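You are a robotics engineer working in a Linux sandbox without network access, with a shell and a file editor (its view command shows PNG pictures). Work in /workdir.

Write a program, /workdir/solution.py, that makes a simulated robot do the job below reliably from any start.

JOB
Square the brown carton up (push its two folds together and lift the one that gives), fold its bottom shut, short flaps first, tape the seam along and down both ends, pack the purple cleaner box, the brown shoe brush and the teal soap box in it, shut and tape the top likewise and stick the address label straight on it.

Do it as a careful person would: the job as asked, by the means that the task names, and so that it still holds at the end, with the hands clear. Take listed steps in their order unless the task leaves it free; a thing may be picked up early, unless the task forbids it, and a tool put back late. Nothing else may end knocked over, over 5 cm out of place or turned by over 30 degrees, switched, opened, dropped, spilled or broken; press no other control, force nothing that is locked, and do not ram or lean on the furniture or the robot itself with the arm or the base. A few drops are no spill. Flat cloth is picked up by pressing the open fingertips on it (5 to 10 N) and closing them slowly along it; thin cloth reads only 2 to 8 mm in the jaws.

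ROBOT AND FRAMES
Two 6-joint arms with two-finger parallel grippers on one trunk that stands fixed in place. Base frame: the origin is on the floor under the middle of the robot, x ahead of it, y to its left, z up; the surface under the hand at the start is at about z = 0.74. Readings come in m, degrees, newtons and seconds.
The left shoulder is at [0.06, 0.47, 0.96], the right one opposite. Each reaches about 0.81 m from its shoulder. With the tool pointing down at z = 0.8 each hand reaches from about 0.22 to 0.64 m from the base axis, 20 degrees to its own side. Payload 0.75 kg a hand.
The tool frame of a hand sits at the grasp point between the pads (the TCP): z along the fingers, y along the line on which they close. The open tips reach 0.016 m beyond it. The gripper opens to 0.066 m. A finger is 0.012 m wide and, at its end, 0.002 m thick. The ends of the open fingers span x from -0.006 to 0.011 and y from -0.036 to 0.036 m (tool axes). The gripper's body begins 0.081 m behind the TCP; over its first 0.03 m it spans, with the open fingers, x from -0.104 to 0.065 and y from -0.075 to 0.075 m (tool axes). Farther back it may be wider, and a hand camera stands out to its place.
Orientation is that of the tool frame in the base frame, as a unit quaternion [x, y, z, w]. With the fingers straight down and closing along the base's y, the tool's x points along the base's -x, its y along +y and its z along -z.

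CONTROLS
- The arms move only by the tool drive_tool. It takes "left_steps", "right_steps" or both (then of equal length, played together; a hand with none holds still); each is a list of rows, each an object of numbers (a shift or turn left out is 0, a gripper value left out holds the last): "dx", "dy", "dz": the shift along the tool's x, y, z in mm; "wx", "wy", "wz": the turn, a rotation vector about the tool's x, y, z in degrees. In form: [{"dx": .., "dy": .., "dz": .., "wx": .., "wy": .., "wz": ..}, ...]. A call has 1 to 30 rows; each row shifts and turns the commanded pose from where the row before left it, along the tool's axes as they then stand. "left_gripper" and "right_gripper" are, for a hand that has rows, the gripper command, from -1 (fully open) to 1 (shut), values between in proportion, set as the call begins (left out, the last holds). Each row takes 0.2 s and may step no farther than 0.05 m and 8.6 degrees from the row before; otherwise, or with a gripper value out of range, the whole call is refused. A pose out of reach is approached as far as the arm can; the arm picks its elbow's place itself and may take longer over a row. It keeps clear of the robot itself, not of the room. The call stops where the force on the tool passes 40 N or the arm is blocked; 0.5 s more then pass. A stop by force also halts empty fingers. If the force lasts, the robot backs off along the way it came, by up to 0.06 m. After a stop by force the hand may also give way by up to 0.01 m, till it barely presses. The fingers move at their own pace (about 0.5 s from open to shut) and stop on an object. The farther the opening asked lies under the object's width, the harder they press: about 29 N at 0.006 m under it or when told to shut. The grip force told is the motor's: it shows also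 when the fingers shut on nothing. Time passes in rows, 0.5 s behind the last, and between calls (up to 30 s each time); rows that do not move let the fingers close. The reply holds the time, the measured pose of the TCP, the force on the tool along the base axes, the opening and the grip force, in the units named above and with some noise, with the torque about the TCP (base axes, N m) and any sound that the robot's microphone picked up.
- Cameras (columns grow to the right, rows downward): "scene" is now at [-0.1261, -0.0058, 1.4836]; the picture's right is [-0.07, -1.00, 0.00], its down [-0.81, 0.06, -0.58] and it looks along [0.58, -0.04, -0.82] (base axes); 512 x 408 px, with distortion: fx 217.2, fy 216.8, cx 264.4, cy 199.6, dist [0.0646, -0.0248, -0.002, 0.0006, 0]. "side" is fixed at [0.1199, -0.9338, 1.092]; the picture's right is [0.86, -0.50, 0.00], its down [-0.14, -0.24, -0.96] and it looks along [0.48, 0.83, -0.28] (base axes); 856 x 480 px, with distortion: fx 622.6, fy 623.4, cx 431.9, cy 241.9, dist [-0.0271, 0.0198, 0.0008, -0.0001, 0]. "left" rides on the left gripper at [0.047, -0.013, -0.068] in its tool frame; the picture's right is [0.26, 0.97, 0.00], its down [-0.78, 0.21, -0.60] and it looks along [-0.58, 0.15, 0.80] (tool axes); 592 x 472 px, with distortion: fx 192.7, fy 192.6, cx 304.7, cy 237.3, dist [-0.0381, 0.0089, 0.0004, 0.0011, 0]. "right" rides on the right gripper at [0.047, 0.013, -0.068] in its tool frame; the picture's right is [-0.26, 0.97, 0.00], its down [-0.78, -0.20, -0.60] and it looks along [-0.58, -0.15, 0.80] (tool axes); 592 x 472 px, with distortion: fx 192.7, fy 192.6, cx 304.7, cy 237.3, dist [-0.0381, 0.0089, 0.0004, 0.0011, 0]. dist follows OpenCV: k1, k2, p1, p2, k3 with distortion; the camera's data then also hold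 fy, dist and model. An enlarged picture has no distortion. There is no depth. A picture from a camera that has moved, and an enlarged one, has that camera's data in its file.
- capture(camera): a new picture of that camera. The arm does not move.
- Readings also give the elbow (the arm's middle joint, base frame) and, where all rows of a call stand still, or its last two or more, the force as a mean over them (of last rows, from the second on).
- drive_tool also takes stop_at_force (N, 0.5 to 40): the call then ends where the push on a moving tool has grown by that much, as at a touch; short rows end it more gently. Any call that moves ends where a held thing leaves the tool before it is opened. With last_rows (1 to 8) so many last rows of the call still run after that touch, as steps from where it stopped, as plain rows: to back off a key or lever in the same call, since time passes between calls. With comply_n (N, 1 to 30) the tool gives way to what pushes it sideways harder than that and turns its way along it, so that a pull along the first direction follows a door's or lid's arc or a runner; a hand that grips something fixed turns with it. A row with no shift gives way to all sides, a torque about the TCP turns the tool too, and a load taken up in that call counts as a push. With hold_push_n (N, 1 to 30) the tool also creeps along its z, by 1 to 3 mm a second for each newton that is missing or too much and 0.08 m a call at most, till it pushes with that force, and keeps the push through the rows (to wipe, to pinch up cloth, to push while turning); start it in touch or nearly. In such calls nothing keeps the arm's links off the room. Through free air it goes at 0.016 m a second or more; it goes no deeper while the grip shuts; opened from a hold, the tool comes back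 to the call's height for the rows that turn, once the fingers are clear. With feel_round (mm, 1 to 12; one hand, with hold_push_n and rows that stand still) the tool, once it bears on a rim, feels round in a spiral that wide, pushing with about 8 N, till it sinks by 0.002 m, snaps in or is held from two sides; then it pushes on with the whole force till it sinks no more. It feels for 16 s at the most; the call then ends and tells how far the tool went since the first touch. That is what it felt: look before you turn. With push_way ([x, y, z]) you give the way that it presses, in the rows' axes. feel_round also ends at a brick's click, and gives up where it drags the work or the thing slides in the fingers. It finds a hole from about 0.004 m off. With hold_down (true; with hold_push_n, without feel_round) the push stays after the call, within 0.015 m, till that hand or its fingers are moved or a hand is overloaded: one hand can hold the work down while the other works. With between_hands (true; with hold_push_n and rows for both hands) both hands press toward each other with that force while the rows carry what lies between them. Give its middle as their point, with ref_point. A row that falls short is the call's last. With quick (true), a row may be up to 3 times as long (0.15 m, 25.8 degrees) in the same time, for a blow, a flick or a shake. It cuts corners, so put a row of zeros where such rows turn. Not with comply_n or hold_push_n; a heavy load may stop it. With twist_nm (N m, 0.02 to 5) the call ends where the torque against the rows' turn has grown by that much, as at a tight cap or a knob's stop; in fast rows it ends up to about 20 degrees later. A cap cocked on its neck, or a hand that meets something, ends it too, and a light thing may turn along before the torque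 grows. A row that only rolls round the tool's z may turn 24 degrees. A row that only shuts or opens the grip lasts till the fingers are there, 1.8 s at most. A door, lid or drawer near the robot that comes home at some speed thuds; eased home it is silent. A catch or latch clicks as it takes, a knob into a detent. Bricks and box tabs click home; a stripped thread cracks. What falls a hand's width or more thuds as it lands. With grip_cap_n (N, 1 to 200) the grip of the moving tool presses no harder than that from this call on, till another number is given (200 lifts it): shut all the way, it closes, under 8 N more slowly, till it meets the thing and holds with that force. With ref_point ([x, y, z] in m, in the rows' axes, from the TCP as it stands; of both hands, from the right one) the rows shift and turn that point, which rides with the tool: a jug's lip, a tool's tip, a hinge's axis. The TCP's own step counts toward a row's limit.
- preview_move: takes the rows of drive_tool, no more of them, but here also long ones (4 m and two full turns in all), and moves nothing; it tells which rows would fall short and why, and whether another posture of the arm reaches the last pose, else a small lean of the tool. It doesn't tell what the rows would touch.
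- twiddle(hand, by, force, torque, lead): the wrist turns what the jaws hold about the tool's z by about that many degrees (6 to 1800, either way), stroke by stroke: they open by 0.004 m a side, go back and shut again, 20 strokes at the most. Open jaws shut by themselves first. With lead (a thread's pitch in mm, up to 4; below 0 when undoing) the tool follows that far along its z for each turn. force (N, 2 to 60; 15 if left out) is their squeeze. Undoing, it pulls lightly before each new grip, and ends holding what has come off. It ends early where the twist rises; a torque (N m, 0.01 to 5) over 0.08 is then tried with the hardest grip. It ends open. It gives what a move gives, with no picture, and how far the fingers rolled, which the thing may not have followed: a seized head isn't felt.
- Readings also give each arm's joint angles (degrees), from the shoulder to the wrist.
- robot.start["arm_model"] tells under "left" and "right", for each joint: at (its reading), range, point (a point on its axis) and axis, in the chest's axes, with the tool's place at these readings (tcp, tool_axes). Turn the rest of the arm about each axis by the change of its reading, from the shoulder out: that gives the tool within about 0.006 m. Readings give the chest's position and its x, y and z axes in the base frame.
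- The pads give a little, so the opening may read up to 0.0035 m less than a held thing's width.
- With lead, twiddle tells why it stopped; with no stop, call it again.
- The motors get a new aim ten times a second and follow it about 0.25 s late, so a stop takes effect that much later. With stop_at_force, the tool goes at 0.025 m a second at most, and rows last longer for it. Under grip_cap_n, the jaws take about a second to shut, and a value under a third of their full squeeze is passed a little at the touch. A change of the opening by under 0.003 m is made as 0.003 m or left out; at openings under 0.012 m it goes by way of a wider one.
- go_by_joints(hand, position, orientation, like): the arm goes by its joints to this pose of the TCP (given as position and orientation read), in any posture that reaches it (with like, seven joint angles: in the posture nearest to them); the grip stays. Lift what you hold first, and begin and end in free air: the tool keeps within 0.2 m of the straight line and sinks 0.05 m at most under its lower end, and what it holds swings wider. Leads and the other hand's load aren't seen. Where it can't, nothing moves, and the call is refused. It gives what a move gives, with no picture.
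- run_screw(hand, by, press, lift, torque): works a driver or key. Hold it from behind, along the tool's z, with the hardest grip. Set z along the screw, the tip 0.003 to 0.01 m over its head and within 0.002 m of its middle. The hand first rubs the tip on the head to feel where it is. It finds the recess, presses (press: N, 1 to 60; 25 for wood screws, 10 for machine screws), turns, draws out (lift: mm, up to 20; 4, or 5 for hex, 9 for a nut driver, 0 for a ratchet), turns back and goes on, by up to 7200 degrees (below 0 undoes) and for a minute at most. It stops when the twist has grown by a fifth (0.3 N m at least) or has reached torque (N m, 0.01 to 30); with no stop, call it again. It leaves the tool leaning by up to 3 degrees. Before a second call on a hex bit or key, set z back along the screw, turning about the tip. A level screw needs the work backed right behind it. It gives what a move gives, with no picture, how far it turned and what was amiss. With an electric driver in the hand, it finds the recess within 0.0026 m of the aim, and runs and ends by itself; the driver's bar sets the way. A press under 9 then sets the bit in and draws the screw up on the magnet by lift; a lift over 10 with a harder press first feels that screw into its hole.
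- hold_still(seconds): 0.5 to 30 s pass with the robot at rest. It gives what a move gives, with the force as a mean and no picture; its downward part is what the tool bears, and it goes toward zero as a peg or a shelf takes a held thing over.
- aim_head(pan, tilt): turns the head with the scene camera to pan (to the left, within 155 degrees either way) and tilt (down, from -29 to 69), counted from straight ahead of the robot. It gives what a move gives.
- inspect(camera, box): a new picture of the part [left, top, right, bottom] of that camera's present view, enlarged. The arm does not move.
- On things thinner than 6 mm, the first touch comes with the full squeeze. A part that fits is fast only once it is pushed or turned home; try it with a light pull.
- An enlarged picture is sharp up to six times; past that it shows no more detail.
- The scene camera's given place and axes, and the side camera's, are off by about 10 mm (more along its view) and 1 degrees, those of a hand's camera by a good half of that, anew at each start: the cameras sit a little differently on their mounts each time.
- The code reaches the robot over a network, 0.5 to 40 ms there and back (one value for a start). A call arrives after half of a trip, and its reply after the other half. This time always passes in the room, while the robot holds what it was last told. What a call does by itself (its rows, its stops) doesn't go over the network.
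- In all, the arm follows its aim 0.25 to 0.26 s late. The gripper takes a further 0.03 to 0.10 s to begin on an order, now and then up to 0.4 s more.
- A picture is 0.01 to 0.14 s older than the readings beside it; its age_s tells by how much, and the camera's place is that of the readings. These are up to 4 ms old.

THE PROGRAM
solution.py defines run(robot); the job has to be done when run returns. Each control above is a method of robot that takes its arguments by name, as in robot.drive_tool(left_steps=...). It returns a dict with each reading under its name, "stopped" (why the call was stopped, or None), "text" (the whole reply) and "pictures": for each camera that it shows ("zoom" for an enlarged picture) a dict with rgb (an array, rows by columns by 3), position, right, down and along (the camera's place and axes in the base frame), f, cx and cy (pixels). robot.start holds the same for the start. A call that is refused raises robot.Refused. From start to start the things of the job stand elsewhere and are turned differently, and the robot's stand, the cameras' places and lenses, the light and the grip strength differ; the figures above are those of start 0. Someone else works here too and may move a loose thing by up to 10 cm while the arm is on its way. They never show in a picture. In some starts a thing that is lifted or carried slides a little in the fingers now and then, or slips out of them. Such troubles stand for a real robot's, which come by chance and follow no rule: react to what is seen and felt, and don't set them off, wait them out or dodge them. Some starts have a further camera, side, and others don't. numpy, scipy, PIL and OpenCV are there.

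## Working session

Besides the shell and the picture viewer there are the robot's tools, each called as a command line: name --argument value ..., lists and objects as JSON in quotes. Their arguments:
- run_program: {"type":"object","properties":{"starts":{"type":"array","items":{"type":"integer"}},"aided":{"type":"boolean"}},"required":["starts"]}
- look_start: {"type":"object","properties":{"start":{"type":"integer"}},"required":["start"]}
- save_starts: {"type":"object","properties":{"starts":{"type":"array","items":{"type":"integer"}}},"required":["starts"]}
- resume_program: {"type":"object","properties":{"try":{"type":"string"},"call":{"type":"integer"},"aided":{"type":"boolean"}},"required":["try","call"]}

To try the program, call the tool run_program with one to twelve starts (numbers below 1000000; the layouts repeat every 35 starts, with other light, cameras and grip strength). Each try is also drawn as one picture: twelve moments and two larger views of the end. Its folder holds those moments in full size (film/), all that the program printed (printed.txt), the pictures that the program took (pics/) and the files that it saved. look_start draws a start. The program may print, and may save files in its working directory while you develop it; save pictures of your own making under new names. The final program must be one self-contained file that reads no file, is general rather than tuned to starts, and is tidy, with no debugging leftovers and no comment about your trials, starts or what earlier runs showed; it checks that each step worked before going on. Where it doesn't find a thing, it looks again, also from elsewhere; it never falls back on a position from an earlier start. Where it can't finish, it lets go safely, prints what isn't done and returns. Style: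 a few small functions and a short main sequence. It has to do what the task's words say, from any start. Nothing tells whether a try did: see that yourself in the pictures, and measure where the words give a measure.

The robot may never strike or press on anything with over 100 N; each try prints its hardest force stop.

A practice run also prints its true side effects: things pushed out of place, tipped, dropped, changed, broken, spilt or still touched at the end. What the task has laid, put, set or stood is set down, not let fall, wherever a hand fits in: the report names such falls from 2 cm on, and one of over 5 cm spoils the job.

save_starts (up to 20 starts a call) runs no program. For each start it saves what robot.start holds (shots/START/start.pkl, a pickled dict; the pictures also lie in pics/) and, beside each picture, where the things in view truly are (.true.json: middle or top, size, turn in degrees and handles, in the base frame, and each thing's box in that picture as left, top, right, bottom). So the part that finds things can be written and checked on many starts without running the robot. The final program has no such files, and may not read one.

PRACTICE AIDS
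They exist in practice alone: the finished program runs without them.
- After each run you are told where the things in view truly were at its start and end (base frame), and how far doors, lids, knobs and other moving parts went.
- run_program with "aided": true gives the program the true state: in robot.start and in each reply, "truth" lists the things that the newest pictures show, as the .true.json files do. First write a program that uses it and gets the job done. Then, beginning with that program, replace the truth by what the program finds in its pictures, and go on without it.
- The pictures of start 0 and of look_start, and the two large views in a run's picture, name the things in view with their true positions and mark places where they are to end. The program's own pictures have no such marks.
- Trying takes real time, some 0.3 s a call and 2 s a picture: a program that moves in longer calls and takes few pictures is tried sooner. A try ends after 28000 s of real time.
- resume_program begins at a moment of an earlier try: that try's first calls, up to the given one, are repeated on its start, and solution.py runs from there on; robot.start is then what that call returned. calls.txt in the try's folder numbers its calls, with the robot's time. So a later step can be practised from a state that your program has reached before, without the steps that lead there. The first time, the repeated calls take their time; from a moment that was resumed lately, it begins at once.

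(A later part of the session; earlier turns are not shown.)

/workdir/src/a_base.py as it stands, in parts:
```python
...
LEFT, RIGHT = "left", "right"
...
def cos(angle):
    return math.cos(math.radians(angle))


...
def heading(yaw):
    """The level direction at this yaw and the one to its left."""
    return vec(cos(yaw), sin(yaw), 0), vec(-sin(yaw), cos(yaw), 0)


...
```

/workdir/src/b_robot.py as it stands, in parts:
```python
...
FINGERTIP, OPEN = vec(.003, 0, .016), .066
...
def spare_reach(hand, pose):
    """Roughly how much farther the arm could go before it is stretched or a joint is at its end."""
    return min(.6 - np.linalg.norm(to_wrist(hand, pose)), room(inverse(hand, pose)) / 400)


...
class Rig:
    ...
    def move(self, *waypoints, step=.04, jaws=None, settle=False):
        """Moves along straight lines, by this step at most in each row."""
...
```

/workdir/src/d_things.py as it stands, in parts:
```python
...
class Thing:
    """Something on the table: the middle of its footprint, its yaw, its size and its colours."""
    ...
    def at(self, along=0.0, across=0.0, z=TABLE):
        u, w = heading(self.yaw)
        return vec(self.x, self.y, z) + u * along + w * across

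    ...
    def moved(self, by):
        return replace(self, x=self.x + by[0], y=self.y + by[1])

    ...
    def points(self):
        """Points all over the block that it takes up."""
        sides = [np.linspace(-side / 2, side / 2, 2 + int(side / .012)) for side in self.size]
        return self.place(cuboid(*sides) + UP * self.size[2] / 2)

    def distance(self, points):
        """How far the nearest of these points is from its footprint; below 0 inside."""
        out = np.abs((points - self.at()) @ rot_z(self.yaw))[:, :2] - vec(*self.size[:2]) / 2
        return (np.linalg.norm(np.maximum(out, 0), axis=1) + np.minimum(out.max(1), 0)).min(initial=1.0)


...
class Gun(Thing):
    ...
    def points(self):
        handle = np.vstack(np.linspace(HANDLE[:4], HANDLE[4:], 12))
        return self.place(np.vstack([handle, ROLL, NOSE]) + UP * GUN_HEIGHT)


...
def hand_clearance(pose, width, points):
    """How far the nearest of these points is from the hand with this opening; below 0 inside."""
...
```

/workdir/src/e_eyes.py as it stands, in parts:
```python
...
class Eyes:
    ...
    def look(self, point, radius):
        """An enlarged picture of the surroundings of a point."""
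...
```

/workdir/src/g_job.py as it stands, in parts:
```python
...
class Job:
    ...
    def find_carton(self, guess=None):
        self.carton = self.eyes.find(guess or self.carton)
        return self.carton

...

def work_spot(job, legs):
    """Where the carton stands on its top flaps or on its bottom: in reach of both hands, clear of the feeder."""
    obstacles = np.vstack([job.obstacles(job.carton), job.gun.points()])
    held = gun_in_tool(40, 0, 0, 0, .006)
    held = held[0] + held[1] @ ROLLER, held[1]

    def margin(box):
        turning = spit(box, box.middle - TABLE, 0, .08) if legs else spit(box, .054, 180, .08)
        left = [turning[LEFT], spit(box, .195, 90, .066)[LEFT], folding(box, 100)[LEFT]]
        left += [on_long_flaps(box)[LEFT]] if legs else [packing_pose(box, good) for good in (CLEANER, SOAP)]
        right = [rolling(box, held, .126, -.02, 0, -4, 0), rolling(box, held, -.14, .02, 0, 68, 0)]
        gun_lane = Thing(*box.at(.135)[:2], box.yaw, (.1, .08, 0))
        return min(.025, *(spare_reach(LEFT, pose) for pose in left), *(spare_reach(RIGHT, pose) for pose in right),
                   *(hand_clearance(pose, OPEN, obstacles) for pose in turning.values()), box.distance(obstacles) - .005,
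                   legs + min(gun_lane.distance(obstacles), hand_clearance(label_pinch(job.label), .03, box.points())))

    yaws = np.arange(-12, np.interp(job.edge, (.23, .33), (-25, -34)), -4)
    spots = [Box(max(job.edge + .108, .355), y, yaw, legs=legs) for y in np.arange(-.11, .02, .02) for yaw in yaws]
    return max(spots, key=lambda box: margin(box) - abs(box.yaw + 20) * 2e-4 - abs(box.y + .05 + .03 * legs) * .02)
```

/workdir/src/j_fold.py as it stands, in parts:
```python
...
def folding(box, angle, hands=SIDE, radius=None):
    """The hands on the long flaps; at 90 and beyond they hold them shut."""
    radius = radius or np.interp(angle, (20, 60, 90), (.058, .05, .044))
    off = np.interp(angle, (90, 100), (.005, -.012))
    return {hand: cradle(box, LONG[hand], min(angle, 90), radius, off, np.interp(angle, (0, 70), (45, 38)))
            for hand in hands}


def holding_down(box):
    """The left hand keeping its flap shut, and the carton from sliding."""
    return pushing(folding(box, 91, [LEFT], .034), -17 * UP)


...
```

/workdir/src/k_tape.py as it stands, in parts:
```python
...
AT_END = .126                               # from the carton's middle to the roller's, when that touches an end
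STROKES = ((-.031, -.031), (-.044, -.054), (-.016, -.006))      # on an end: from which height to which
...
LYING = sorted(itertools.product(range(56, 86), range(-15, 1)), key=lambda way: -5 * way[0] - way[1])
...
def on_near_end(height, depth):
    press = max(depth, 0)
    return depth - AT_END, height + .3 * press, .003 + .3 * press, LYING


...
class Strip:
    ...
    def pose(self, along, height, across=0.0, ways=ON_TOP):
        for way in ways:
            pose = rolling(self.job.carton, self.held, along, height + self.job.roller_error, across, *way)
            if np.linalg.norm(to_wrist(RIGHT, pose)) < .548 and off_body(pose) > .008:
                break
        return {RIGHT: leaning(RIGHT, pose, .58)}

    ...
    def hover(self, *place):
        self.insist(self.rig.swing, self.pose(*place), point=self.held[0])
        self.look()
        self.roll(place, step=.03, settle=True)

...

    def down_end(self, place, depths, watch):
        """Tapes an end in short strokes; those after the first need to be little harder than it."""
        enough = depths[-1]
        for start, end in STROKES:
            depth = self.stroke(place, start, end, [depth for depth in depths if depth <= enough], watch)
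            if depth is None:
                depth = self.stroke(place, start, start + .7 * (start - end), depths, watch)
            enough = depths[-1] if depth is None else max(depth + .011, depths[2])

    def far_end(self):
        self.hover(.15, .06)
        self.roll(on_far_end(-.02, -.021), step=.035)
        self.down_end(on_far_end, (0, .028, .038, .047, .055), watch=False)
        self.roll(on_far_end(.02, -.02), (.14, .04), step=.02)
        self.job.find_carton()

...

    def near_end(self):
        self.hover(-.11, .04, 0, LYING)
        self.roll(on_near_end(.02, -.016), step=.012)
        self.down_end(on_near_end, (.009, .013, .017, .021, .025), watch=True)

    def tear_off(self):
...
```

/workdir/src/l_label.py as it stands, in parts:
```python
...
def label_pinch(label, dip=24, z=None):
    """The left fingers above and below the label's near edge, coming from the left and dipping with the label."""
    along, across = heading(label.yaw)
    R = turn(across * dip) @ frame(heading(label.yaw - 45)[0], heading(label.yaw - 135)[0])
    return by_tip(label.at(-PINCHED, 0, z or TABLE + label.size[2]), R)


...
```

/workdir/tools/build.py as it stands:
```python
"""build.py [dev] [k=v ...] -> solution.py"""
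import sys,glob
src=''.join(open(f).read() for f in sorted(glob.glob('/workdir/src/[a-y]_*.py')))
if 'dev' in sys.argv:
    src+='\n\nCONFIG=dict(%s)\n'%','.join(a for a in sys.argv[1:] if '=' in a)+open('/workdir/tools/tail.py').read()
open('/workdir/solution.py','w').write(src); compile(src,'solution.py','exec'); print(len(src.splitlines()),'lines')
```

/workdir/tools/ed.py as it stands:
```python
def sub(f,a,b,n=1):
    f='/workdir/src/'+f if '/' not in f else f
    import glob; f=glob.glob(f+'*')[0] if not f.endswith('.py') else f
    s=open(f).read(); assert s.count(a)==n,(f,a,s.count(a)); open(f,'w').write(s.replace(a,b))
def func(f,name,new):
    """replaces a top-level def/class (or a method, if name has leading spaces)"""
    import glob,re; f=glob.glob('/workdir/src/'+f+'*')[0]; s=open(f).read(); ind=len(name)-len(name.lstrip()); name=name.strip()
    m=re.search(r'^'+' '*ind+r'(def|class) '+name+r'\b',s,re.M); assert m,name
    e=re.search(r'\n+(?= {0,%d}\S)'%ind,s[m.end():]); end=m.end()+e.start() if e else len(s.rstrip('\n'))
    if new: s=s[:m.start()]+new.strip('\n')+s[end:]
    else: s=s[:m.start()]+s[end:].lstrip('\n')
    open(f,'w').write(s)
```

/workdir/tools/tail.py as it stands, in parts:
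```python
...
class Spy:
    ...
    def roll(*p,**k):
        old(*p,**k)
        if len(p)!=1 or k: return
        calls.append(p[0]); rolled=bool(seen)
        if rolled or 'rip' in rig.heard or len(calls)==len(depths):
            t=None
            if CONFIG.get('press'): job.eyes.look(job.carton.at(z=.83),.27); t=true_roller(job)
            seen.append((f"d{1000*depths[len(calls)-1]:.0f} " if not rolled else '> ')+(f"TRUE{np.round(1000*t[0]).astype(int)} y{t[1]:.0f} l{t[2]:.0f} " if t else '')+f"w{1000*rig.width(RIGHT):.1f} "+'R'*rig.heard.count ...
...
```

```bash
cd /workdir/tools
python - <<'E'
from ed import *
sub('k_','''    def near_end(self):
        self.hover(-.11, .04, 0, LYING)
        self.roll(on_near_end(.02, -.016), step=.012)
        self.down_end(on_near_end, (.009, .013, .017, .021, .025), watch=True)
''','''    def shove(self):
        """Pushes the carton away from the robot with the roller; the left hand goes along just above its flap."""
        box, by = self.job.carton, lacking_room(self.job.carton) + .008
        pushed = box.moved(heading(box.yaw)[0] * by)
        self.roll(on_near_end(-.016, -.016), step=.012)
        self.look()
        self.roll(on_near_end(-.016, -.016), step=.03, settle=True)
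        with suppress(Stopped):
            self.rig.move(folding(box, 75, [LEFT], .034), step=.01)
            self.rig.move(self.pose(by - AT_END, -.016, 0, LYING) | folding(pushed, 75, [LEFT], .034), step=.007)
        self.job.carton = pushed
        self.roll(on_near_end(-.016, -.022), on_near_end(.02, -.022), step=.012)
        self.rig.move(holding_down(self.job.find_carton()), step=.006)

    def near_end(self):
        self.hover(-.11, .04, 0, LYING)
        self.roll(on_near_end(.02, -.016), step=.012)
        for _ in range(2):
            if lacking_room(self.job.carton) > .004:
                self.shove()
        strokes = STROKES if lacking_room(self.job.carton) < .01 else STROKES[::2]
        self.down_end(on_near_end, strokes, (.009, .013, .017, .021, .025), watch=True)
''')
sub('k_','def down_end(self, place, depths, watch):','def down_end(self, place, strokes, depths, watch):')
sub('k_','for start, end in STROKES:','for start, end in strokes:')
sub('k_','self.down_end(on_far_end, (0,','self.down_end(on_far_end, STROKES, (0,')
sub('g_','''def work_spot(job, legs):''','''def lacking_room(box):
    """How far the carton has to go along its seam for the gun to fit between it and the robot's platform."""
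    return 0 if box.legs else max(0, .2335 - (box.x - .195) / cos(box.yaw))


def work_spot(job, legs):''')
sub('g_','''        gun_lane = Thing(*box.at(.135)[:2], box.yaw, (.1, .08, 0))
        return min(.025, *(spare_reach(LEFT, pose) for pose in left), *(spare_reach(RIGHT, pose) for pose in right),
                   *(hand_clearance(pose, OPEN, obstacles) for pose in turning.values()), box.distance(obstacles) - .005,
                   legs + min(gun_lane.distance(obstacles), hand_clearance(label_pinch(job.label), .03, box.points())))
''','''        gun_lane = Thing(*box.at(.135)[:2], box.yaw, (.1, .08, 0))
        at_last = box.moved(heading(box.yaw)[0] * lacking_room(box))
        left += [folding(at_last, 100)[LEFT]]
        return min(.025, *(spare_reach(LEFT, pose) for pose in left), *(spare_reach(RIGHT, pose) for pose in right),
                   *(hand_clearance(pose, OPEN, obstacles) for pose in turning.values()),
                   box.distance(obstacles) - .005, at_last.distance(obstacles), legs + gun_lane.distance(obstacles),
                   legs + hand_clearance(label_pinch(job.label), .03, at_last.points()))
''')
E
grep -n "down_end\|stroke" tail.py | head; grep -n "^== 13" ../runs/097_start{2000,2002,2005,1998}/log.txt; sed -n '/^class Eyes/,/^def gun_in_tool/p' ../src/e_eyes.py
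```

```text
6:def caller(skip=('move','swing','follow','play','grip','take','touch','wait','jump','roll','approach','call','f','find','look','views','from_hand','dev_find','<lambda>','see_gun','find_carton','<genexpr>','<dictcomp>','dev_gun','hover','line_up','dev_line','dev_stroke','stroke','down_end','insist','draw_in')):
88:_stroke=Strip.stroke
89:def dev_stroke(self,place,start,end,depths,watch):
100:    try: r=_stroke(self,place,start,end,depths,watch)
103:Strip.stroke=dev_stroke
../runs/097_start2000/log.txt:377:== 13 seal_top after call 382 t=558.5 real 575
../runs/097_start2002/log.txt:413:== 13 seal_top after call 418 t=593.1 real 604
../runs/097_start2005/log.txt:676:== 13 seal_top after call 672 t=827.7 real 980
../runs/097_start1998/log.txt:431:== 13 seal_top after call 435 t=618.3 real 654
class Eyes:
    """The head camera, held still, and the cameras on the hands."""

    def __init__(self, rig):
        self.rig, self.robot, self.fix = rig, rig.robot, np.zeros(6)
        self.clutter = np.zeros((0, 3))     # the points of the table that other things cover
        self.mount = {hand: mount_of(rig.robot.start, hand) for hand in SIDE}
        self.robot.aim_head(pan=0, tilt=52)
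        self.whole = View(self.robot.capture(camera="scene")["pictures"]["scene"])

    def look(self, point, radius):
        """An enlarged picture of the surroundings of a point."""
        whole = self.whole
        half = whole.size * min(.5, radius * whole.scale(point) / whole.size[0])
        middle = np.clip(whole.project(point), half, whole.size - half)
        reply = self.robot.inspect(camera="scene", box=np.r_[middle - half, middle + half].astype(int).tolist())
        view = View(reply["pictures"]["zoom"], whole.white).corrected(self.fix)
        cluttered = view.outline(self.clutter[:, None] + cuboid((-.008, .008), (-.008, .008), (0,)))
        view.kind[(cluttered > 0) & (view.kind == TEAL)] = DARK         # cloth is not to be taken for the soap box
        return view

    def from_hand(self, hand):
        view, (p, R) = View(self.robot.capture(camera=hand)["pictures"][hand], self.whole.white), self.rig.pose(hand)
        view.origin, view.axes = p + R @ self.mount[hand][0], R @ self.mount[hand][1]
        return view

    def views(self, thing):
        """Pictures that may show a thing: a close one, a wide one, and what the hands see."""
        radius = np.ptp(np.vstack(thing.solids()), axis=0).max() * .65 + .11
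        yield self.look(middle_of(thing), radius)
        yield self.look(middle_of(thing), .55)
        for hand in SIDE:
            yield self.from_hand(hand)

    def find(self, guess, reach=.3):
        """The thing as it is now; it is looked for where it was, then all round, then from the hands."""
        for number, view in enumerate(self.views(guess)):
            thing, ways = fitted(view, guess), guess.ways()
            if agreement(view, thing) < (.7 if len(ways) == 1 else .9):
                thing = max(thing, *(searched(view, way, reach) for way in ways), key=lambda t: agreement(view, t))
            if agreement(view, thing) > .45:
                closer = next(self.views(thing)) if number else view
                again = fitted(closer, thing)
                return again if agreement(closer, again) > .45 else thing
        raise Failed(f"the {guess.name} is not to be seen")


def gun_in_tool(sag, skew, *shift):
```

```bash
cd /workdir/tools; sed -i "s/'insist','draw_in')/'insist','draw_in')/" tail.py; python build.py dev src=097; sed -n 60,135p tail.py | cut -c1-200
```

```text
    if t.name=='carton':
        c=cpose(T)
        if c: txt+=f" err{np.round(1000*((t.centre() if isinstance(t,Sleeve) else t.at(z=t.middle))-c[0])).astype(int)} | "+carton_text(T)
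    else:
        k=T.get(NAMES.get(t.name)) or next((v for n,v in T.items() if t.name=='tape gun' and 'gun' in n and 'centre' in v),None)
        if k: txt+=f" err{np.round(1000*(t.at()-k['centre'])[:2]).astype(int)} {wrap(t.yaw-k['yaw']-90*(t.name=='label'),180):.0f} z{k['centre'][2]:.3f} tilt{k['tilt']}"
    log(f'     find pic{spy.pics} {caller()} {t.name}',txt,f'{time.process_time()-t0:.1f}s'); return t
FINDS=[]; Eyes.find=dev_find
_see=see_gun
def dev_gun(job):
    roller,axes=_see(job); p,R=job.rig.pose(RIGHT); k=next((v for n,v in job.robot.T.items() if 'gun' in n and 'centre' in v),None)
    log(f'     gun cap{job.robot.hp} sag{math.degrees(math.asin(axes[2,0])):.0f} skew{math.degrees(math.asin(axes[1,0])):.0f} roller{roller}',np.round(1000*(p+R@(roller-axes@ROLLER)-k['centre'])).asty
    return roller,axes
see_gun=dev_gun
def true_roller(job):
    spy=job.robot; box=job.carton; T=spy.T; k=T.get('red tape gun'); c=cpose(T)
    if not(k and c and 'handles' in k): return None
    yaw=wrap(math.degrees(math.atan2(c[1][1,0],c[1][0,0]))+45,180)-45; ut,wt=heading(yaw); a=unit(vec(*k['centre'])-k['handles'][0])
    n=unit(np.cross(-wt,a)); ang=math.atan2(.0175,.0936); a2=a*math.cos(ang)-n*math.sin(ang); b2=np.cross(-wt,a2)
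    r=k['centre']+a2*ROLLER[0]+b2*ROLLER[1]-c[0]-UP*.048
    return vec(r@ut,r@wt,r[2]),math.degrees(math.asin(a2@wt)),math.degrees(math.asin(a2@ut))
_line=Strip.line_up; LINES=[]
def dev_line(self):
    job=self.job; before=self.held; _line(self); spy=job.robot; box=job.carton; u,w=heading(box.yaw); B=np.array([u,w,UP]); p,R=job.rig.pose(RIGHT); t=true_roller(job)
    f=lambda h:f"{np.round(1000*B@(p+R@h[0]-box.at(z=box.top))).astype(int)} {math.degrees(math.asin(R@h[1][:,0]@w)):.0f}"
    log(f'     line pic{spy.pics} {f(before)} > {f(self.held)}',t and f"TRUE{np.round(1000*t[0]).astype(int)} {t[1]:.0f} lean{t[2]:.0f}")
    LINES.append((spy.pics,job.eyes.fix,job.eyes.whole.white,(p,R),before,vars(box),t)); pickle.dump(LINES,open('lines.pkl','wb'))
Strip.line_up=dev_line
_stroke=Strip.stroke
def dev_stroke(self,place,start,end,depths,watch):
    job=self.job; rig=self.rig; old=self.roll; seen=[]; calls=[]
    def roll(*p,**k):
        old(*p,**k)
        if len(p)!=1 or k: return
        calls.append(p[0]); rolled=bool(seen)
        if rolled or 'rip' in rig.heard or len(calls)==len(depths):
            t=None
            if CONFIG.get('press'): job.eyes.look(job.carton.at(z=.83),.27); t=true_roller(job)
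            seen.append((f"d{1000*depths[len(calls)-1]:.0f} " if not rolled else '> ')+(f"TRUE{np.round(1000*t[0]).astype(int)} y{t[1]:.0f} l{t[2]:.0f} " if t else '')+f"w{1000*rig.width(RIGHT):.1f} "
    self.roll=roll
    try: r=_stroke(self,place,start,end,depths,watch)
    finally: del self.roll
    log(f"D {place.__name__[3:-4]} h{1000*start:.0f} sag{math.degrees(math.asin(self.held[1][2,0])):.0f}",*seen); return r
Strip.stroke=dev_stroke
_taped=taped; TAPED=[]
def taped(view,box,places):
    b=_taped(view,box,places); spy=SPY[0]; hand=view.size[0]>550
    log(f'     bare pic{spy.pics if not hand else "cap%d"%spy.hp}',{id(SEAM):'seam',id(NEAR_END):'near',id(FAR_END):'far'}.get(id(places),'tack'),''.join('.#'[int(k)] for k in b))
    TAPED.append((hand,spy.pics,view.origin,view.axes,view.white,vars(box),places,b)); pickle.dump(TAPED,open('taped.pkl','wb')); return b
SPY=[]
def log_gun(job):
    spy=job.robot; job.eyes.look(vec(.45,-.2,TABLE),.6); k=spy.T.get('red tape gun')
    if not k and 'side' in spy.start['pictures']: spy.call('capture',camera='side'); k=spy.T.get('red tape gun')
    log(f'     GUN pic{spy.pics}',k and {a:b for a,b in k.items() if a in('centre','yaw','tilt','handles','size')},carton_text(spy.T))
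_letgo=let_go
def let_go(job):
    slipped=job.put_back and not job.rig.holds(); _letgo(job)
    if slipped: log_gun(job)
_inside=shows_inside
def shows_inside(job,good):
    box=job.carton; _fh=job.eyes.from_hand; view=_fh(LEFT); job.eyes.from_hand=lambda h:view; r=_inside(job,good); del job.eyes.from_hand
    m=view.outline(Thing(box.x,box.y,box.yaw,(.22,.15,.04)).solids())
    log(f'     inside cap{job.robot.hp} {good.name} {r}',*[f"{g.name[:2]}{(cv2.morphologyEx(np.isin(view.kind,g.colours).astype(np.uint8),cv2.MORPH_OPEN,disc(2))*m).sum()/max(1,view.outline(in_carton(
def pack_state(o):
    if isinstance(o,Thing): return ('T',type(o).__name__,dict(vars(o)))
    if isinstance(o,dict): return {k:pack_state(v) for k,v in o.items()}
    return o
def unpack_state(o):
    if isinstance(o,tuple) and len(o)==3 and isinstance(o[0],str) and o[0]=='T': return globals()[o[1]](**o[2])
    if isinstance(o,dict): return {k:unpack_state(v) for k,v in o.items()}
    return o
_print=print
def print(*a,**k):
    _print(*([str(a[0])[:90]] if 'file' not in k else a),**k)
    if 'file' not in k: log('!!',str(a[0])[:90])
TRIES=CONFIG.get('tries',2); _attempt=attempt; STATES=[]
Traceback (most recent call last):
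  File "/workdir/tools/build.py", line 6, in <module>
    open('/workdir/solution.py','w').write(src); compile(src,'solution.py','exec'); print(len(src.splitlines()),'lines')
                                                 ~~~~~~~^^^^^^^^^^^^^^^^^^^^^^^^^^
  File "solution.py", line 2041
    CONFIG=dict(src=097)
                    ^
SyntaxError: leading zeros in decimal integer literals are not permitted; use an 0o prefix for octal integers
```

resume_program --try "097_start2002" --call 418

```text
start 2002: the program crashed; ended at 593 s after 0 calls; force stops 0; side effects: none; picture: runs/098_start2002/film.png
truly, at the start (base frame, m): brown carton middle [0.427, -0.095, 0.742], turned -79.0 degrees; purple cleaner box middle [0.294, 0.14, 0.761], turned -81.0 degrees; brown carton inside top [0.389, -0.103, 0.818], turned -79.0 degrees; brown shoe brush middle [0.407, 0.169, 0.756], turned -98.0 degrees; teal soap box middle [0.482, 0.084, 0.754], turned -77.0 degrees; address label middle [0.567, 0.118, 0.815], turned -86.0 degrees; brown carton left bottom flap middle [0.342, -0.077, 0.748], turned to 0.0 degrees (shut 90.0, open 0.0); brown carton front bottom flap middle [0.345, -0.112, 0.742], turned to 0.0 degrees (shut 90.0, open 0.0); brown carton left wall middle [0.42, -0.061, 0.748], turned to 2.0 degrees (shut 90.0, open 0.0); brown carton back bottom flap middle [0.374, -0.259, 0.751], turned to 0.0 degrees (shut 90.0, open 0.0); brown carton back wall middle [0.457, -0.242, 0.751], turned to 178.0 degrees (shut 90.0, open 0.0); brown carton left top flap middle [0.499, -0.045, 0.748], turned to 0.0 degrees (shut 90.0, open 0.0); brown carton right bottom flap middle [0.385, -0.292, 0.744], turned to -0.0 degrees (shut 90.0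, open 0.0); brown carton front top flap middle [0.51, -0.079, 0.742], turned to 0.0 degrees (shut 90.0, open 0.0); brown carton back top flap middle [0.539, -0.226, 0.751], turned to 0.0 degrees (shut 90.0, open 0.0); label feeder middle [0.605, 0.121, 0.777], turned -86.0 degrees
truly, at the end (base frame, m): brown carton middle [0.332, -0.157, 0.787], turned 165.0 degrees; purple cleaner box middle [0.341, -0.125, 0.768], turned -17.0 degrees; brown carton inside top [0.352, -0.083, 0.748], turned 165.0 degrees; brown shoe brush middle [0.306, -0.05, 0.764], turned -18.0 degrees; teal soap box middle [0.404, -0.083, 0.761], turned -15.0 degrees; address label middle [0.567, 0.118, 0.815], turned -86.0 degrees; brown carton right top flap middle [0.277, -0.063, 0.844], turned to 67.3 degrees (shut 90.0, open 0.0); brown carton left top flap middle [0.424, -0.102, 0.842], turned to 69.9 degrees (shut 90.0, open 0.0); brown carton front top flap middle [0.325, -0.184, 0.859], turned to -48.0 degrees (shut 90.0, open 0.0); brown carton back top flap middle [0.376, 0.019, 0.859], turned to -46.8 degrees (shut 90.0, open 0.0); brown carton right wall middle [0.243, -0.054, 0.787], turned to 89.0 degrees (shut 90.0, open 0.0); brown carton left wall middle [0.459, -0.11, 0.787], turned to 89.0 degrees (shut 90.0, open 0.0); brown carton back wall middle [0.369, -0.008, 0.787], turned to 91.0 degrees (shut 90.0, open 0.0); brown carton right bottom flap middle [0.28, -0.063, 0.746], turned to 89.8 degrees (shut 90.0, open 0.0); brown carton left bottom flap middle [0.422, -0.101, 0.746], turned to 89.8 degrees (shut 90.0, open 0.0); brown carton front bottom flap middle [0.342, -0.12, 0.742], turned to 90.1 degrees (shut 90.0, open 0.0)
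truly, parts that move: brown carton left bottom flap turns from 90 (shut) to 0 (open) degrees: 0 at the start, -5.7 to 158.3 on the way, 89.8 at the end; brown carton front bottom flap turns from 90 (shut) to 0 (open) degrees: 0 at the start, -1.5 to 90.7 on the way, 90.1 at the end; brown carton left wall turns from 90 (shut) to 0 (open) degrees: 2 at the start, 2 to 135 on the way, 89 at the end; brown carton back bottom flap turns from 90 (shut) to 0 (open) degrees: 0 at the start, -1.5 to 90.9 on the way, 90.2 at the end; brown carton back wall turns from 90 (shut) to 0 (open) degrees: 178 at the start, 45 to 178 on the way, 91 at the end; brown carton left top flap turns from 90 (shut) to 0 (open) degrees: 0 at the start, 0 to 118.9 on the way, 69.9 at the end; brown carton right bottom flap turns from 90 (shut) to 0 (open) degrees: -0 at the start, -7.5 to 158.6 on the way, 89.8 at the end; brown carton front top flap turns from 90 (shut) to 0 (open) degrees: 0 at the start, -86.9 to 2.6 on the way, -48 at the end
Traceback (most recent call last):
  File "solution.py", line 2041
    CONFIG=dict(src=097)
                    ^
SyntaxError: leading zeros in decimal integer literals are not permitted; use an 0o prefix for octal integers
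```

```bash
cd /workdir/tools; grep -n "'src'" tail.py | cut -c1-200; python build.py dev src=97
```

```text
155:        S=[(np.abs(np.subtract(x['pos'],pos)).max()+abs(x['t']-s['time_s'])*1e-4,f,x,X[0]) for f in glob.glob(f"/workdir/runs/{CONFIG.get('src',0):03d}_*/states.pkl") for X in [pickle.load(open(f,
2209 lines
```

resume_program --try "097_start2002" --call 418

```text
start 2002: the program ran to its end; ended at 888 s after 211 calls; force stops 0; side effects: none; picture: runs/099_start2002/film.png
truly, at the start (base frame, m): brown carton middle [0.427, -0.095, 0.742], turned -79.0 degrees; purple cleaner box middle [0.294, 0.14, 0.761], turned -81.0 degrees; brown carton inside top [0.389, -0.103, 0.818], turned -79.0 degrees; brown shoe brush middle [0.407, 0.169, 0.756], turned -98.0 degrees; teal soap box middle [0.482, 0.084, 0.754], turned -77.0 degrees; address label middle [0.567, 0.118, 0.815], turned -86.0 degrees; brown carton left bottom flap middle [0.342, -0.077, 0.748], turned to 0.0 degrees (shut 90.0, open 0.0); brown carton front bottom flap middle [0.345, -0.112, 0.742], turned to 0.0 degrees (shut 90.0, open 0.0); brown carton left wall middle [0.42, -0.061, 0.748], turned to 2.0 degrees (shut 90.0, open 0.0); brown carton back bottom flap middle [0.374, -0.259, 0.751], turned to 0.0 degrees (shut 90.0, open 0.0); brown carton back wall middle [0.457, -0.242, 0.751], turned to 178.0 degrees (shut 90.0, open 0.0); brown carton left top flap middle [0.499, -0.045, 0.748], turned to 0.0 degrees (shut 90.0, open 0.0); brown carton right bottom flap middle [0.385, -0.292, 0.744], turned to -0.0 degrees (shut 90.0, open 0.0); brown carton front top flap middle [0.51, -0.079, 0.742], turned to 0.0 degrees (shut 90.0, open 0.0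); brown carton back top flap middle [0.539, -0.226, 0.751], turned to 0.0 degrees (shut 90.0, open 0.0); label feeder middle [0.605, 0.121, 0.777], turned -86.0 degrees
truly, at the end (base frame, m): brown carton middle [0.403, -0.166, 0.787], turned 164.0 degrees; purple cleaner box middle [0.412, -0.135, 0.768], turned -19.0 degrees; brown carton inside top [0.425, -0.093, 0.748], turned 164.0 degrees; teal soap box middle [0.476, -0.094, 0.761], turned -17.0 degrees; address label middle [0.413, -0.129, 0.836], turned -105.0 degrees; red tape gun middle [0.416, -0.421, 0.769], turned 18.0 degrees; brown carton front top flap middle [0.414, -0.13, 0.833], turned to 89.8 degrees (shut 90.0, open 0.0); folded teal t-shirt middle [0.428, 0.463, 0.771], turned -89.0 degrees; brown carton right top flap middle [0.353, -0.071, 0.829], turned to 89.8 degrees (shut 90.0, open 0.0); folded teal t-shirt middle [0.431, 0.467, 0.75], turned -91.0 degrees; brown carton left top flap middle [0.494, -0.114, 0.829], turned to 89.8 degrees (shut 90.0, open 0.0); brown carton right wall middle [0.316, -0.061, 0.787], turned to 88.9 degrees (shut 90.0, open 0.0); brown carton front bottom flap middle [0.414, -0.13, 0.742], turned to 90.0 degrees (shut 90.0, open 0.0); brown carton back top flap middle [0.433, -0.055, 0.833], turned to 90.2 degrees (shut 90.0, open 0.0); yellow knob middle [0.313, -0.632, 0.75], turned 90.0 degrees; brown carton back wall middle [0.444, -0.018, 0.787], turned to 91.1 degrees (shut 90.0, open 0.0)
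truly, parts that move: brown carton left bottom flap turns from 90 (shut) to 0 (open) degrees: 0 at the start, 0 to 89.8 on the way, 89.7 at the end; brown carton front bottom flap turns from 90 (shut) to 0 (open) degrees: 0 at the start, 0 to 90.1 on the way, 90 at the end; brown carton left wall turns from 90 (shut) to 0 (open) degrees: 2 at the start, 2 to 89.1 on the way, 88.9 at the end; brown carton back bottom flap turns from 90 (shut) to 0 (open) degrees: 0 at the start, 0 to 90.2 on the way, 90 at the end; brown carton back wall turns from 90 (shut) to 0 (open) degrees: 178 at the start, 90.9 to 178 on the way, 91.1 at the end; brown carton left top flap turns from 90 (shut) to 0 (open) degrees: 0 at the start, 0 to 95.7 on the way, 89.8 at the end; brown carton right bottom flap turns from 90 (shut) to 0 (open) degrees: -0 at the start, -0 to 89.8 on the way, 89.7 at the end; brown carton front top flap turns from 90 (shut) to 0 (open) degrees: 0 at the start, -48 to 90.3 on the way, 89.8 at the end
```

```bash
cd /workdir/tools; grep -n "shove\|^D \|bare\|find pic\|!!" ../runs/099_start2002/log.txt | cut -c1-190 | tail -42
```

```text
3:     find pic0 shut_top:2 carton (0.351 -0.081 -15) near68 far68 left-44 right-46 0.2s
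7:     find pic1 shut_top:7 carton (0.353 -0.081 -14) near68 far68 left-44 right-46 0.3s
22:     find pic2 hold_shut:9 carton (0.349 -0.079 -15) right52 0.2s
24:     find pic3 take_gun:2 tape gun (0.420 -0.416 18) 0.6s
32:     find pic4 seal:9 carton (0.348 -0.077 -15) right52 0.2s
34:     bare pic5 tack .............
51:     bare pic8 tack ....#########
52:     find pic9 tack_down:3 carton (0.350 -0.077 -15) 0.2s
70:D far h-31 sag48 d28 w23.2 R > w23.2 R
80:D far h-44 sag47 d28 w23.5 R > w23.5 R
90:D far h-16 sag47 d28 w23.5 R > w23.2 R
92:     find pic14 far_end:5 carton (0.350 -0.077 -15) 0.2s
116: 529  741.6 shove:4              d3  R[0 0 5] w22 F15 
119: 532  743.1 shove:6              d2  R[0 1 6] w22 F12 
120: 533  743.8 shove:6              d1  R[-1  3  3] w22 F13 
121: 534  744.5 shove:6              d1  R[-1  2  2] w23 F10 
122: 535  746.2 shove:8              d6  L[0 1 0] w66 F8 
123: 536  749.8 shove:9              d15 L[ 0  2 -2] w66 F25 R[ 0  0 -7] w22 F19 
124: 537  751.3 shove:11             d5  R[ 1 -2 -8] w22 F2 
125:     find pic23 shove:12 carton (0.422 -0.094 -16) 0.2s
126: 539  754.2 shove:12             d11 L[ 12 -13  36] w66 F27 
136:D near h-31 sag48 d9 w22.6 R > w22.6 R
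146:D near h-44 sag47 d9 w22.6 R > w22.6 RR
156:D near h-16 sag47 d9 w22.6 R > w22.6 R
172:     find pic27 far_end_taped:1 carton (0.422 -0.094 -17) 0.2s
179:     bare piccap18 far ###
180: 590  830.5 find_bare:3          d24 R[ 1 -1 -4] w66 F11 
181:     bare pic28 seam #################
182:     bare pic29 near ###
187:     find pic30 take_label:4 label (0.568 0.117 4) 0.1s
197:     find pic32 lay_label:3 carton (0.423 -0.093 -16) 0.2s
215:     find pic33 press_label:6 label (0.415 -0.129 -16) 0.1s
```

View /workdir/runs/099_start2002/film.png

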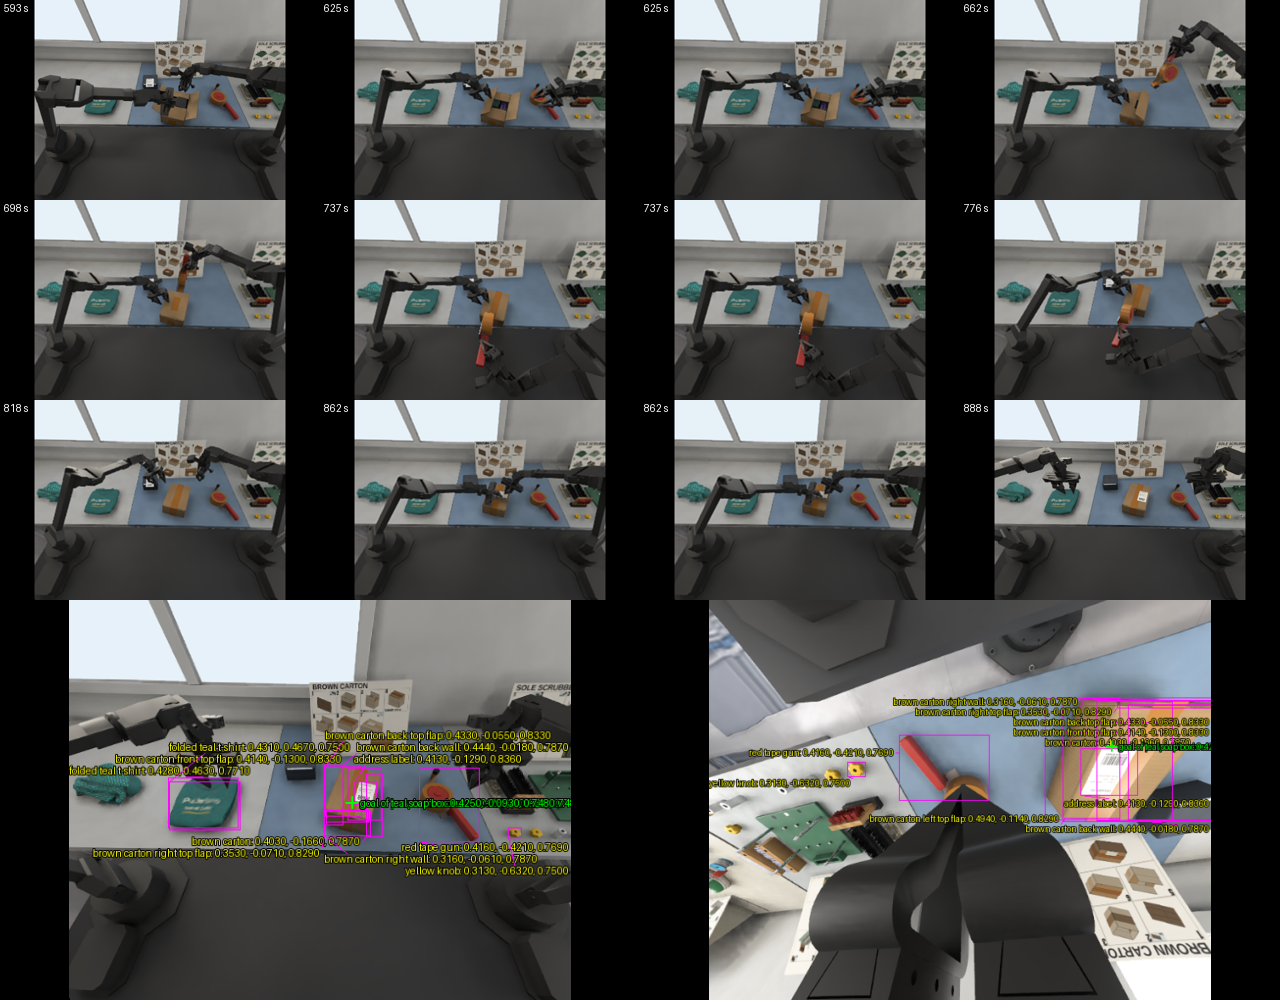

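```bash
cd /workdir; cat src/c_view.py; sed -n 1,10p src/d_things.py; sed -n 56,99p src/d_things.py; sed -n 178,205p src/d_things.py; sed -n '1,/^class Eyes/p' src/e_eyes.py; sed -n '/^def gun_in_tool/,$p' src/e_eyes.py
```

```text
# ------------------------------------------------------------------ pictures

MAT, PALE, DARK, CARD, TAPE, RED, PURPLE, TEAL, WOOD = range(9)
HUES = {MAT: (-.15, .155), PALE: (0, .02), CARD: (.195, -.305), TAPE: (.42, -.72), RED: (1.0, -.05),
        PURPLE: (.07, .36), TEAL: (-.46, .05), WOOD: (.31, -.13)}    # log(red/green), log(blue/green)
WHITE_OVER_MAT = vec(1.77, 1.52, 1.30)


def white_of(rgb, otherwise):
    """How a white surface shows in this picture, judged by the blue mat."""
    r, g, b = cv2.blur(rgb, (5, 5)).reshape(-1, 3).T.astype(float)
    blue = (b > r * 1.17) & (b > g * 1.03) & (g > r * 1.06) & (g < r * 1.45) & (b > 85)
    if blue.mean() < .03:
        return otherwise
    return np.median(np.stack([r, g, b], 1)[blue], 0) * WHITE_OVER_MAT


def disc(radius):
    return cv2.getStructuringElement(cv2.MORPH_ELLIPSE, (2 * max(1, round(radius)) + 1,) * 2)


class View:
    """A picture with its camera and the kind of colour of each pixel."""

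    def __init__(self, picture, white=vec(220, 220, 220)):
        self.rgb = picture["rgb"]
        self.origin = vec(*picture["position"])
        self.axes = np.column_stack([picture[k] for k in ("right", "down", "along")])
        self.focal = vec(picture["f"], picture.get("fy", picture["f"]))
        self.centre = vec(picture["cx"], picture["cy"])
        self.size = vec(*self.rgb.shape[1::-1])
        if picture.get("dist") is not None:
            K = np.array([[self.focal[0], 0, self.centre[0]], [0, self.focal[1], self.centre[1]], [0, 0, 1]])
            self.rgb = cv2.undistort(self.rgb, K, vec(*picture["dist"]))
        self.white = white_of(self.rgb, white)
        colour = (cv2.GaussianBlur(self.rgb.astype(np.float32), (0, 0), .9) + 2) / self.white
        self.light = colour.mean(2)
        self.hue = np.log(colour[..., ::2] / colour[..., 1:2])
        away = [((self.hue - h) ** 2).sum(2) for h in HUES.values()]
        self.kind = np.array(list(HUES))[np.argmin(away, 0)]
        self.kind[(self.kind == WOOD) & (self.light > .45)] = CARD
        for kind, least in ((PALE, .52), (MAT, .34)):
            self.kind[(self.kind == kind) & (self.light < least)] = DARK
        self.kind[self.light < .08] = DARK

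    def corrected(self, fix):
        """This view with its camera shifted by fix[:3] and turned by fix[3:]."""
        view = copy.copy(self)
        view.origin, view.axes = self.origin + fix[:3], turn(fix[3:]) @ self.axes
        return view

    def project(self, points):
        seen = (points - self.origin) @ self.axes
        return seen[..., :2] / np.maximum(seen[..., 2:], .005) * self.focal + self.centre

    def scale(self, point):
        """Pixels to the metre at this point."""
        return self.focal[0] / max((point - self.origin) @ self.axes[:, 2], .03)

    def on_level(self, pixel, z):
        ray = self.axes @ np.append((pixel - self.centre) / self.focal, 1)
        return self.origin + ray * (z - self.origin[2]) / ray[2]

    def sample(self, image, points):
        columns, rows = np.clip(np.round(self.project(points)), 0, self.size - 1).astype(int).T
        return image[rows, columns].T

    def votes(self, pro, contra, fill=0):
        """+1 where the colour speaks for a thing, -1 where against it, 0 where it may be hidden."""
        yes = np.isin(self.kind, pro).astype(np.uint8)
        yes = cv2.morphologyEx(yes, cv2.MORPH_CLOSE, disc(fill)) if fill else yes
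        return np.where(yes, 1, -1 * np.isin(self.kind, contra)).astype(np.float32)

    def outline(self, solids):
        """The silhouette of some convex solids, each given by its corners."""
        mask = np.zeros(self.kind.shape, np.uint8)
        for corners in solids:
            pixels = np.round(np.clip(self.project(corners), -4000, 4000) * 16).astype(np.int32)
            cv2.fillConvexPoly(mask, cv2.convexHull(pixels), 1, cv2.LINE_8, 4)
        return mask

    def score(self, votes, solids):
        return cv2.sumElems(votes * self.outline(solids))[0]


def climb(score, start, steps, rounds=5):
    """Pattern search for the highest score, with steps that halve from round to round."""
    x, best, steps = vec(*start), score(vec(*start)), np.diag(vec(*steps))
    for _ in range(rounds):
        for _ in range(20):
            before = x
            for step in steps:
                for sign in (1, -1):
                    value = score(x + sign * step)
                    if value > best:
                        x, best = x + sign * step, value
                        break
            if x is before:
                break
            stride = x - before
            while (value := score(x + stride)) > best:
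                x, best = x + stride, value
        steps = steps / 2
    return x


def best_shift(votes, template, reach):
    """The shift in pixels, up to reach, at which the template gathers the most votes, and their sum."""
    left, top, width, height = cv2.boundingRect((template != 0).astype(np.uint8))
    if not width:
        return vec(0, 0), 0
    reach = int(reach)
    area = np.pad(votes, reach)[top:top + height + 2 * reach, left:left + width + 2 * reach]
    match = cv2.matchTemplate(area, template[top:top + height, left:left + width].astype(np.float32), cv2.TM_CCORR)
    _, best, _, at = cv2.minMaxLoc(match)
    return vec(*at) - reach, best


# ------------------------------------------------------------------ the things and their shapes

HALF_LENGTH, HALF_WIDTH, FLAP, CARD_THICKNESS = .110, .075, .075, .004
SHORT_HINGE, LONG_HINGE = .042, .046        # from the middle of the walls' height
HALF_TUBE = LONG_HINGE + FLAP


@dataclass(frozen=True)


def tube(shear, upper, lower):
    """The carton's walls and flaps round its middle, z along its opening. Flaps: near, far, left, right."""
    u, across = vec(1, 0, 0), vec(cos(shear), sin(shear), 0)
    end_out, side_out = vec(sin(shear), -cos(shear), 0), vec(0, 1, 0)
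    walls = [(-u * HALF_LENGTH, across * HALF_WIDTH, -end_out, SHORT_HINGE),
             (u * HALF_LENGTH, across * HALF_WIDTH, end_out, SHORT_HINGE),
             (across * HALF_WIDTH, u * HALF_LENGTH, side_out, LONG_HINGE),
             (-across * HALF_WIDTH, u * HALF_LENGTH, -side_out, LONG_HINGE)]
    half, solids = CARD_THICKNESS / 2, []
    for (inner, span, out, hinge), *angles in zip(walls, upper, lower):
        middle = inner + out * half
        solids.append(middle + CORNERS @ [span, out * half, UP * hinge])
        for end, angle in zip((UP, -UP), angles):
            way, normal = end * cos(angle) - out * sin(angle), end * sin(angle) + out * cos(angle)
            solids.append(middle + end * hinge + way * FLAP / 2 + CORNERS @ [span * .985, normal * half, way * FLAP / 2])
    return solids


@dataclass(frozen=True)
class Sleeve(Thing):
    """The carton lying on its front wall, placed by that wall; shear is 2 when flat and 90 when square."""
    colours: tuple = (CARD,)
    name: str = "carton"
    shear: float = 2.0
    yaws = range(-140, -39, 10)

    @property
    def loose(self):
        return ("shear",) if self.shear > 2 else ()

    def centre(self):
        return self.at(HALF_WIDTH * cos(self.shear), 0, TABLE + CARD_THICKNESS + HALF_WIDTH * sin(self.shear))

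    def solids(self):
        return [s @ (rot_z(self.yaw) @ rot_x(90)).T + self.centre() for s in tube(self.shear, (0,) * 4, (0,) * 4)]

    def flat(self):
        """The block that it takes up when flat."""
        return Thing(*self.at(HALF_WIDTH)[:2], self.yaw, (2 * (HALF_LENGTH + HALF_WIDTH), 2 * HALF_TUBE, .013))


@dataclass(frozen=True)
@dataclass(frozen=True)
class Brush(Thing):
    background = (MAT, PALE)

    def solids(self):
        """Only its wooden back shows clearly."""
        return [self.place(cuboid((-.05, .05), (-.0175, .0175), (0, .018)))]


@dataclass(frozen=True)
class Soap(Thing):
    def ways(self):
        return [replace(self, size=size) for size in ((.07, .045, .028), (.045, .028, .07))]


CLEANER = Thing(.4, .15, 0, (.135, .042, .042), (PURPLE,), "cleaner box")
BRUSH = Brush(.4, .15, 0, (.104, .04, .033), (WOOD,), "shoe brush")
SOAP = Soap(.4, .15, 0, (.07, .045, .028), (TEAL,), "soap box")


def hand_clearance(pose, width, points):
    """How far the nearest of these points is from the hand with this opening; below 0 inside."""
    x, y, z = ((points - pose[0]) @ pose[1]).T
    taper = np.clip((.016 - z) / .055, 0, 1)
    fingers = np.max([np.abs(x - .002) - .006 - .02 * taper, np.abs(y) - width / 2 - .002 - .023 * taper, z - .016], 0)
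    rail = np.max([np.abs(x) - .03, np.abs(y) - .075, z + .081, -.11 - z], 0)
    cameras = np.max([x - .062, -.11 - x, np.abs(y) - .03, z + .072, -.145 - z], 0)
    return np.min([fingers, rail, cameras], initial=1.0)


# ------------------------------------------------------------------ finding things

FINGER = {side: np.array([(x, side * y, z) for z, xs, ys in ((.016, (-.0013, .0087), (0,)),
                                                             (-.014, (-.012, .0137), (.002, .014)))
                          for x in xs for y in ys]) + vec(0, side * OPEN / 2, 0) for side in (1, -1)}


def middle_of(thing):
    corners = np.vstack(thing.solids())
    return (corners.min(0) + corners.max(0)) / 2


def votes_for(view, thing):
    contra = [kind for kind in thing.background if kind not in thing.colours]
    return view.votes(thing.colours, contra, .004 * view.scale(middle_of(thing)))


def ringed(view, thing):
    """A template that is +1 on the thing's silhouette and -1 on a ring round it."""
    mask = view.outline(thing.solids())
    return 2.0 * mask - cv2.dilate(mask, disc(min(.009 * view.scale(middle_of(thing)), 15)))


def fitted(view, guess):
    """The thing near this guess whose silhouette fits the picture best."""
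    votes, names = votes_for(view, guess), ("x", "y", "yaw") + guess.loose
    start = vec(*(getattr(guess, name) for name in names))

    def thing(values):
        return replace(guess, **dict(zip(names, values.tolist())))

    def score(values):
        return view.score(votes, thing(values).solids()) - 3 * np.abs(values - start)[3:].sum()

    return thing(climb(score, start, (.006, .006, 3) + (8,) * len(guess.loose)))


def searched(view, guess, reach):
    """The best place and yaw for a thing within this distance of the guess."""
    votes, middle, found = votes_for(view, guess), middle_of(guess), []
    for yaw in guess.yaws:
        thing = replace(guess, yaw=yaw)
        shift, score = best_shift(votes, ringed(view, thing), min(reach * view.scale(middle), 400))
        found.append((score, thing.moved(view.on_level(view.project(middle) + shift, middle[2]) - middle)))
    best = [fitted(view, thing) for _, thing in sorted(found, key=lambda item: -item[0])[:2]]
    return max(best, key=lambda thing: agreement(view, thing))


def agreement(view, thing):
    """1 where the picture shows just this silhouette, near 0 or below where it does not bear it out."""
    votes, template = votes_for(view, thing), ringed(view, thing)
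    pixels = view.project(np.vstack(thing.solids()))
    inside, ring = votes[template > 0], votes[template < 0]
    if (pixels < 0).any() or (pixels > view.size).any() or not len(ring) or (inside > 0).mean() < .3:
        return -1.0
    return 1 - 4 * (inside < 0).sum() / (inside != 0).sum() - 1.5 * (ring > 0).mean()


def fingertips(view, pose, reach):
    """Those of the two open fingertips that show clearly: each one's place in the tool's frame, and its pixel."""
    votes = np.where(view.kind == DARK, 1, -1).astype(np.float32)
    tips = {side: FINGER[side][:2].mean(0) for side in FINGER}
    scale, templates = view.scale(pose[0]), {}
    for side, tip in tips.items():
        window = np.zeros(view.kind.shape, np.uint8)
        cv2.circle(window, np.int32(view.project(pose[0] + pose[1] @ tip)).tolist(), int(.015 * scale), 1, -1)
        templates[side] = window * (2.0 * view.outline([FINGER[side] @ pose[1].T + pose[0]]) - 1)
    rough, _ = best_shift(votes, sum(templates.values()), reach * scale)
    found = []
    for side, template in templates.items():
        shift, score = best_shift(votes, np.roll(template, rough[::-1].astype(int), (0, 1)), .007 * scale)
        if score > .8 * np.abs(template).sum():
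            found.append((tips[side], view.project(pose[0] + pose[1] @ tips[side]) + rough + shift))
    return found


def mount_of(reply, hand):
    """The pose of a hand's camera in the tool's frame."""
    view, R = View(reply["pictures"][hand]), Rotation.from_quat(reply[f"{hand}_orientation"]).as_matrix()
    return R.T @ (view.origin - reply[f"{hand}_position"]), R.T @ view.axes


class Eyes:
def gun_in_tool(sag, skew, *shift):
    """The gun's pose in the tool's frame, once it has sagged about the jaws' axis and slewed between them."""
    axes = rot_y(-sag) @ rot_x(180) @ rot_z(-skew)
    return vec(*shift) - axes @ GUN_GRIP, axes


def held_gun(view, pose):
    """The place of the roller and the gun's axes in the tool's frame, as the hand's camera shows them."""
    reddish = (view.hue[..., 0] > .2) & (view.hue.sum(2) > .17) & (view.light > .06)
    red = np.where(reddish, 1, -1).astype(np.float32)
    whole = np.maximum(red, view.votes((TAPE,), (MAT, PALE)))

    def parts(values, *solids):
        p, R = gun_in_tool(*values)
        return [(solid @ R.T + p) @ pose[1].T + pose[0] for solid in solids]

    def score(values):
        return view.score(red, parts(values, HANDLE, HUB)) + .3 * view.score(whole, parts(values, ROLL))

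    rough = sorted(itertools.product(range(-15, 66, 5), (-5, 3, 11), (-.01, .005, .02), (0,), (.006,)), key=score)
    best = max((climb(score, start, (2, 2, .003, .001, .002)) for start in rough[-4:]), key=score)
    p, R = gun_in_tool(*best)
    return p + R @ ROLLER, R


def lined_up(view, pose, held):
    """The held gun, shifted and swung sideways till it matches the head camera's picture."""
    roller, axes = pose[0] + pose[1] @ held[0], pose[1] @ held[1]
    seen = np.where(view.kind == DARK, 0, np.clip((view.hue[..., 0] - .26) / .05, -1, 1)).astype(np.float32)
    area = (.01 * view.scale(roller)) ** 2

    def gun(x):
        return roller + axes[:, 2] * x[0], axes @ rot_y(x[1])

    def score(x):
        p, R = gun(x)
        solids = [(solid - ROLLER) @ R.T + p + view.axes[:, 1] * x[2] for solid in (HANDLE, ROLL, HUB, BAND)]
        return view.score(seen, solids) / area - (x[2] / .005) ** 2

    p, R = gun(climb(score, (0, 0, 0), (.006, 2, .004), 4))
    return pose[1].T @ (p - pose[0]), pose[1].T @ R
```

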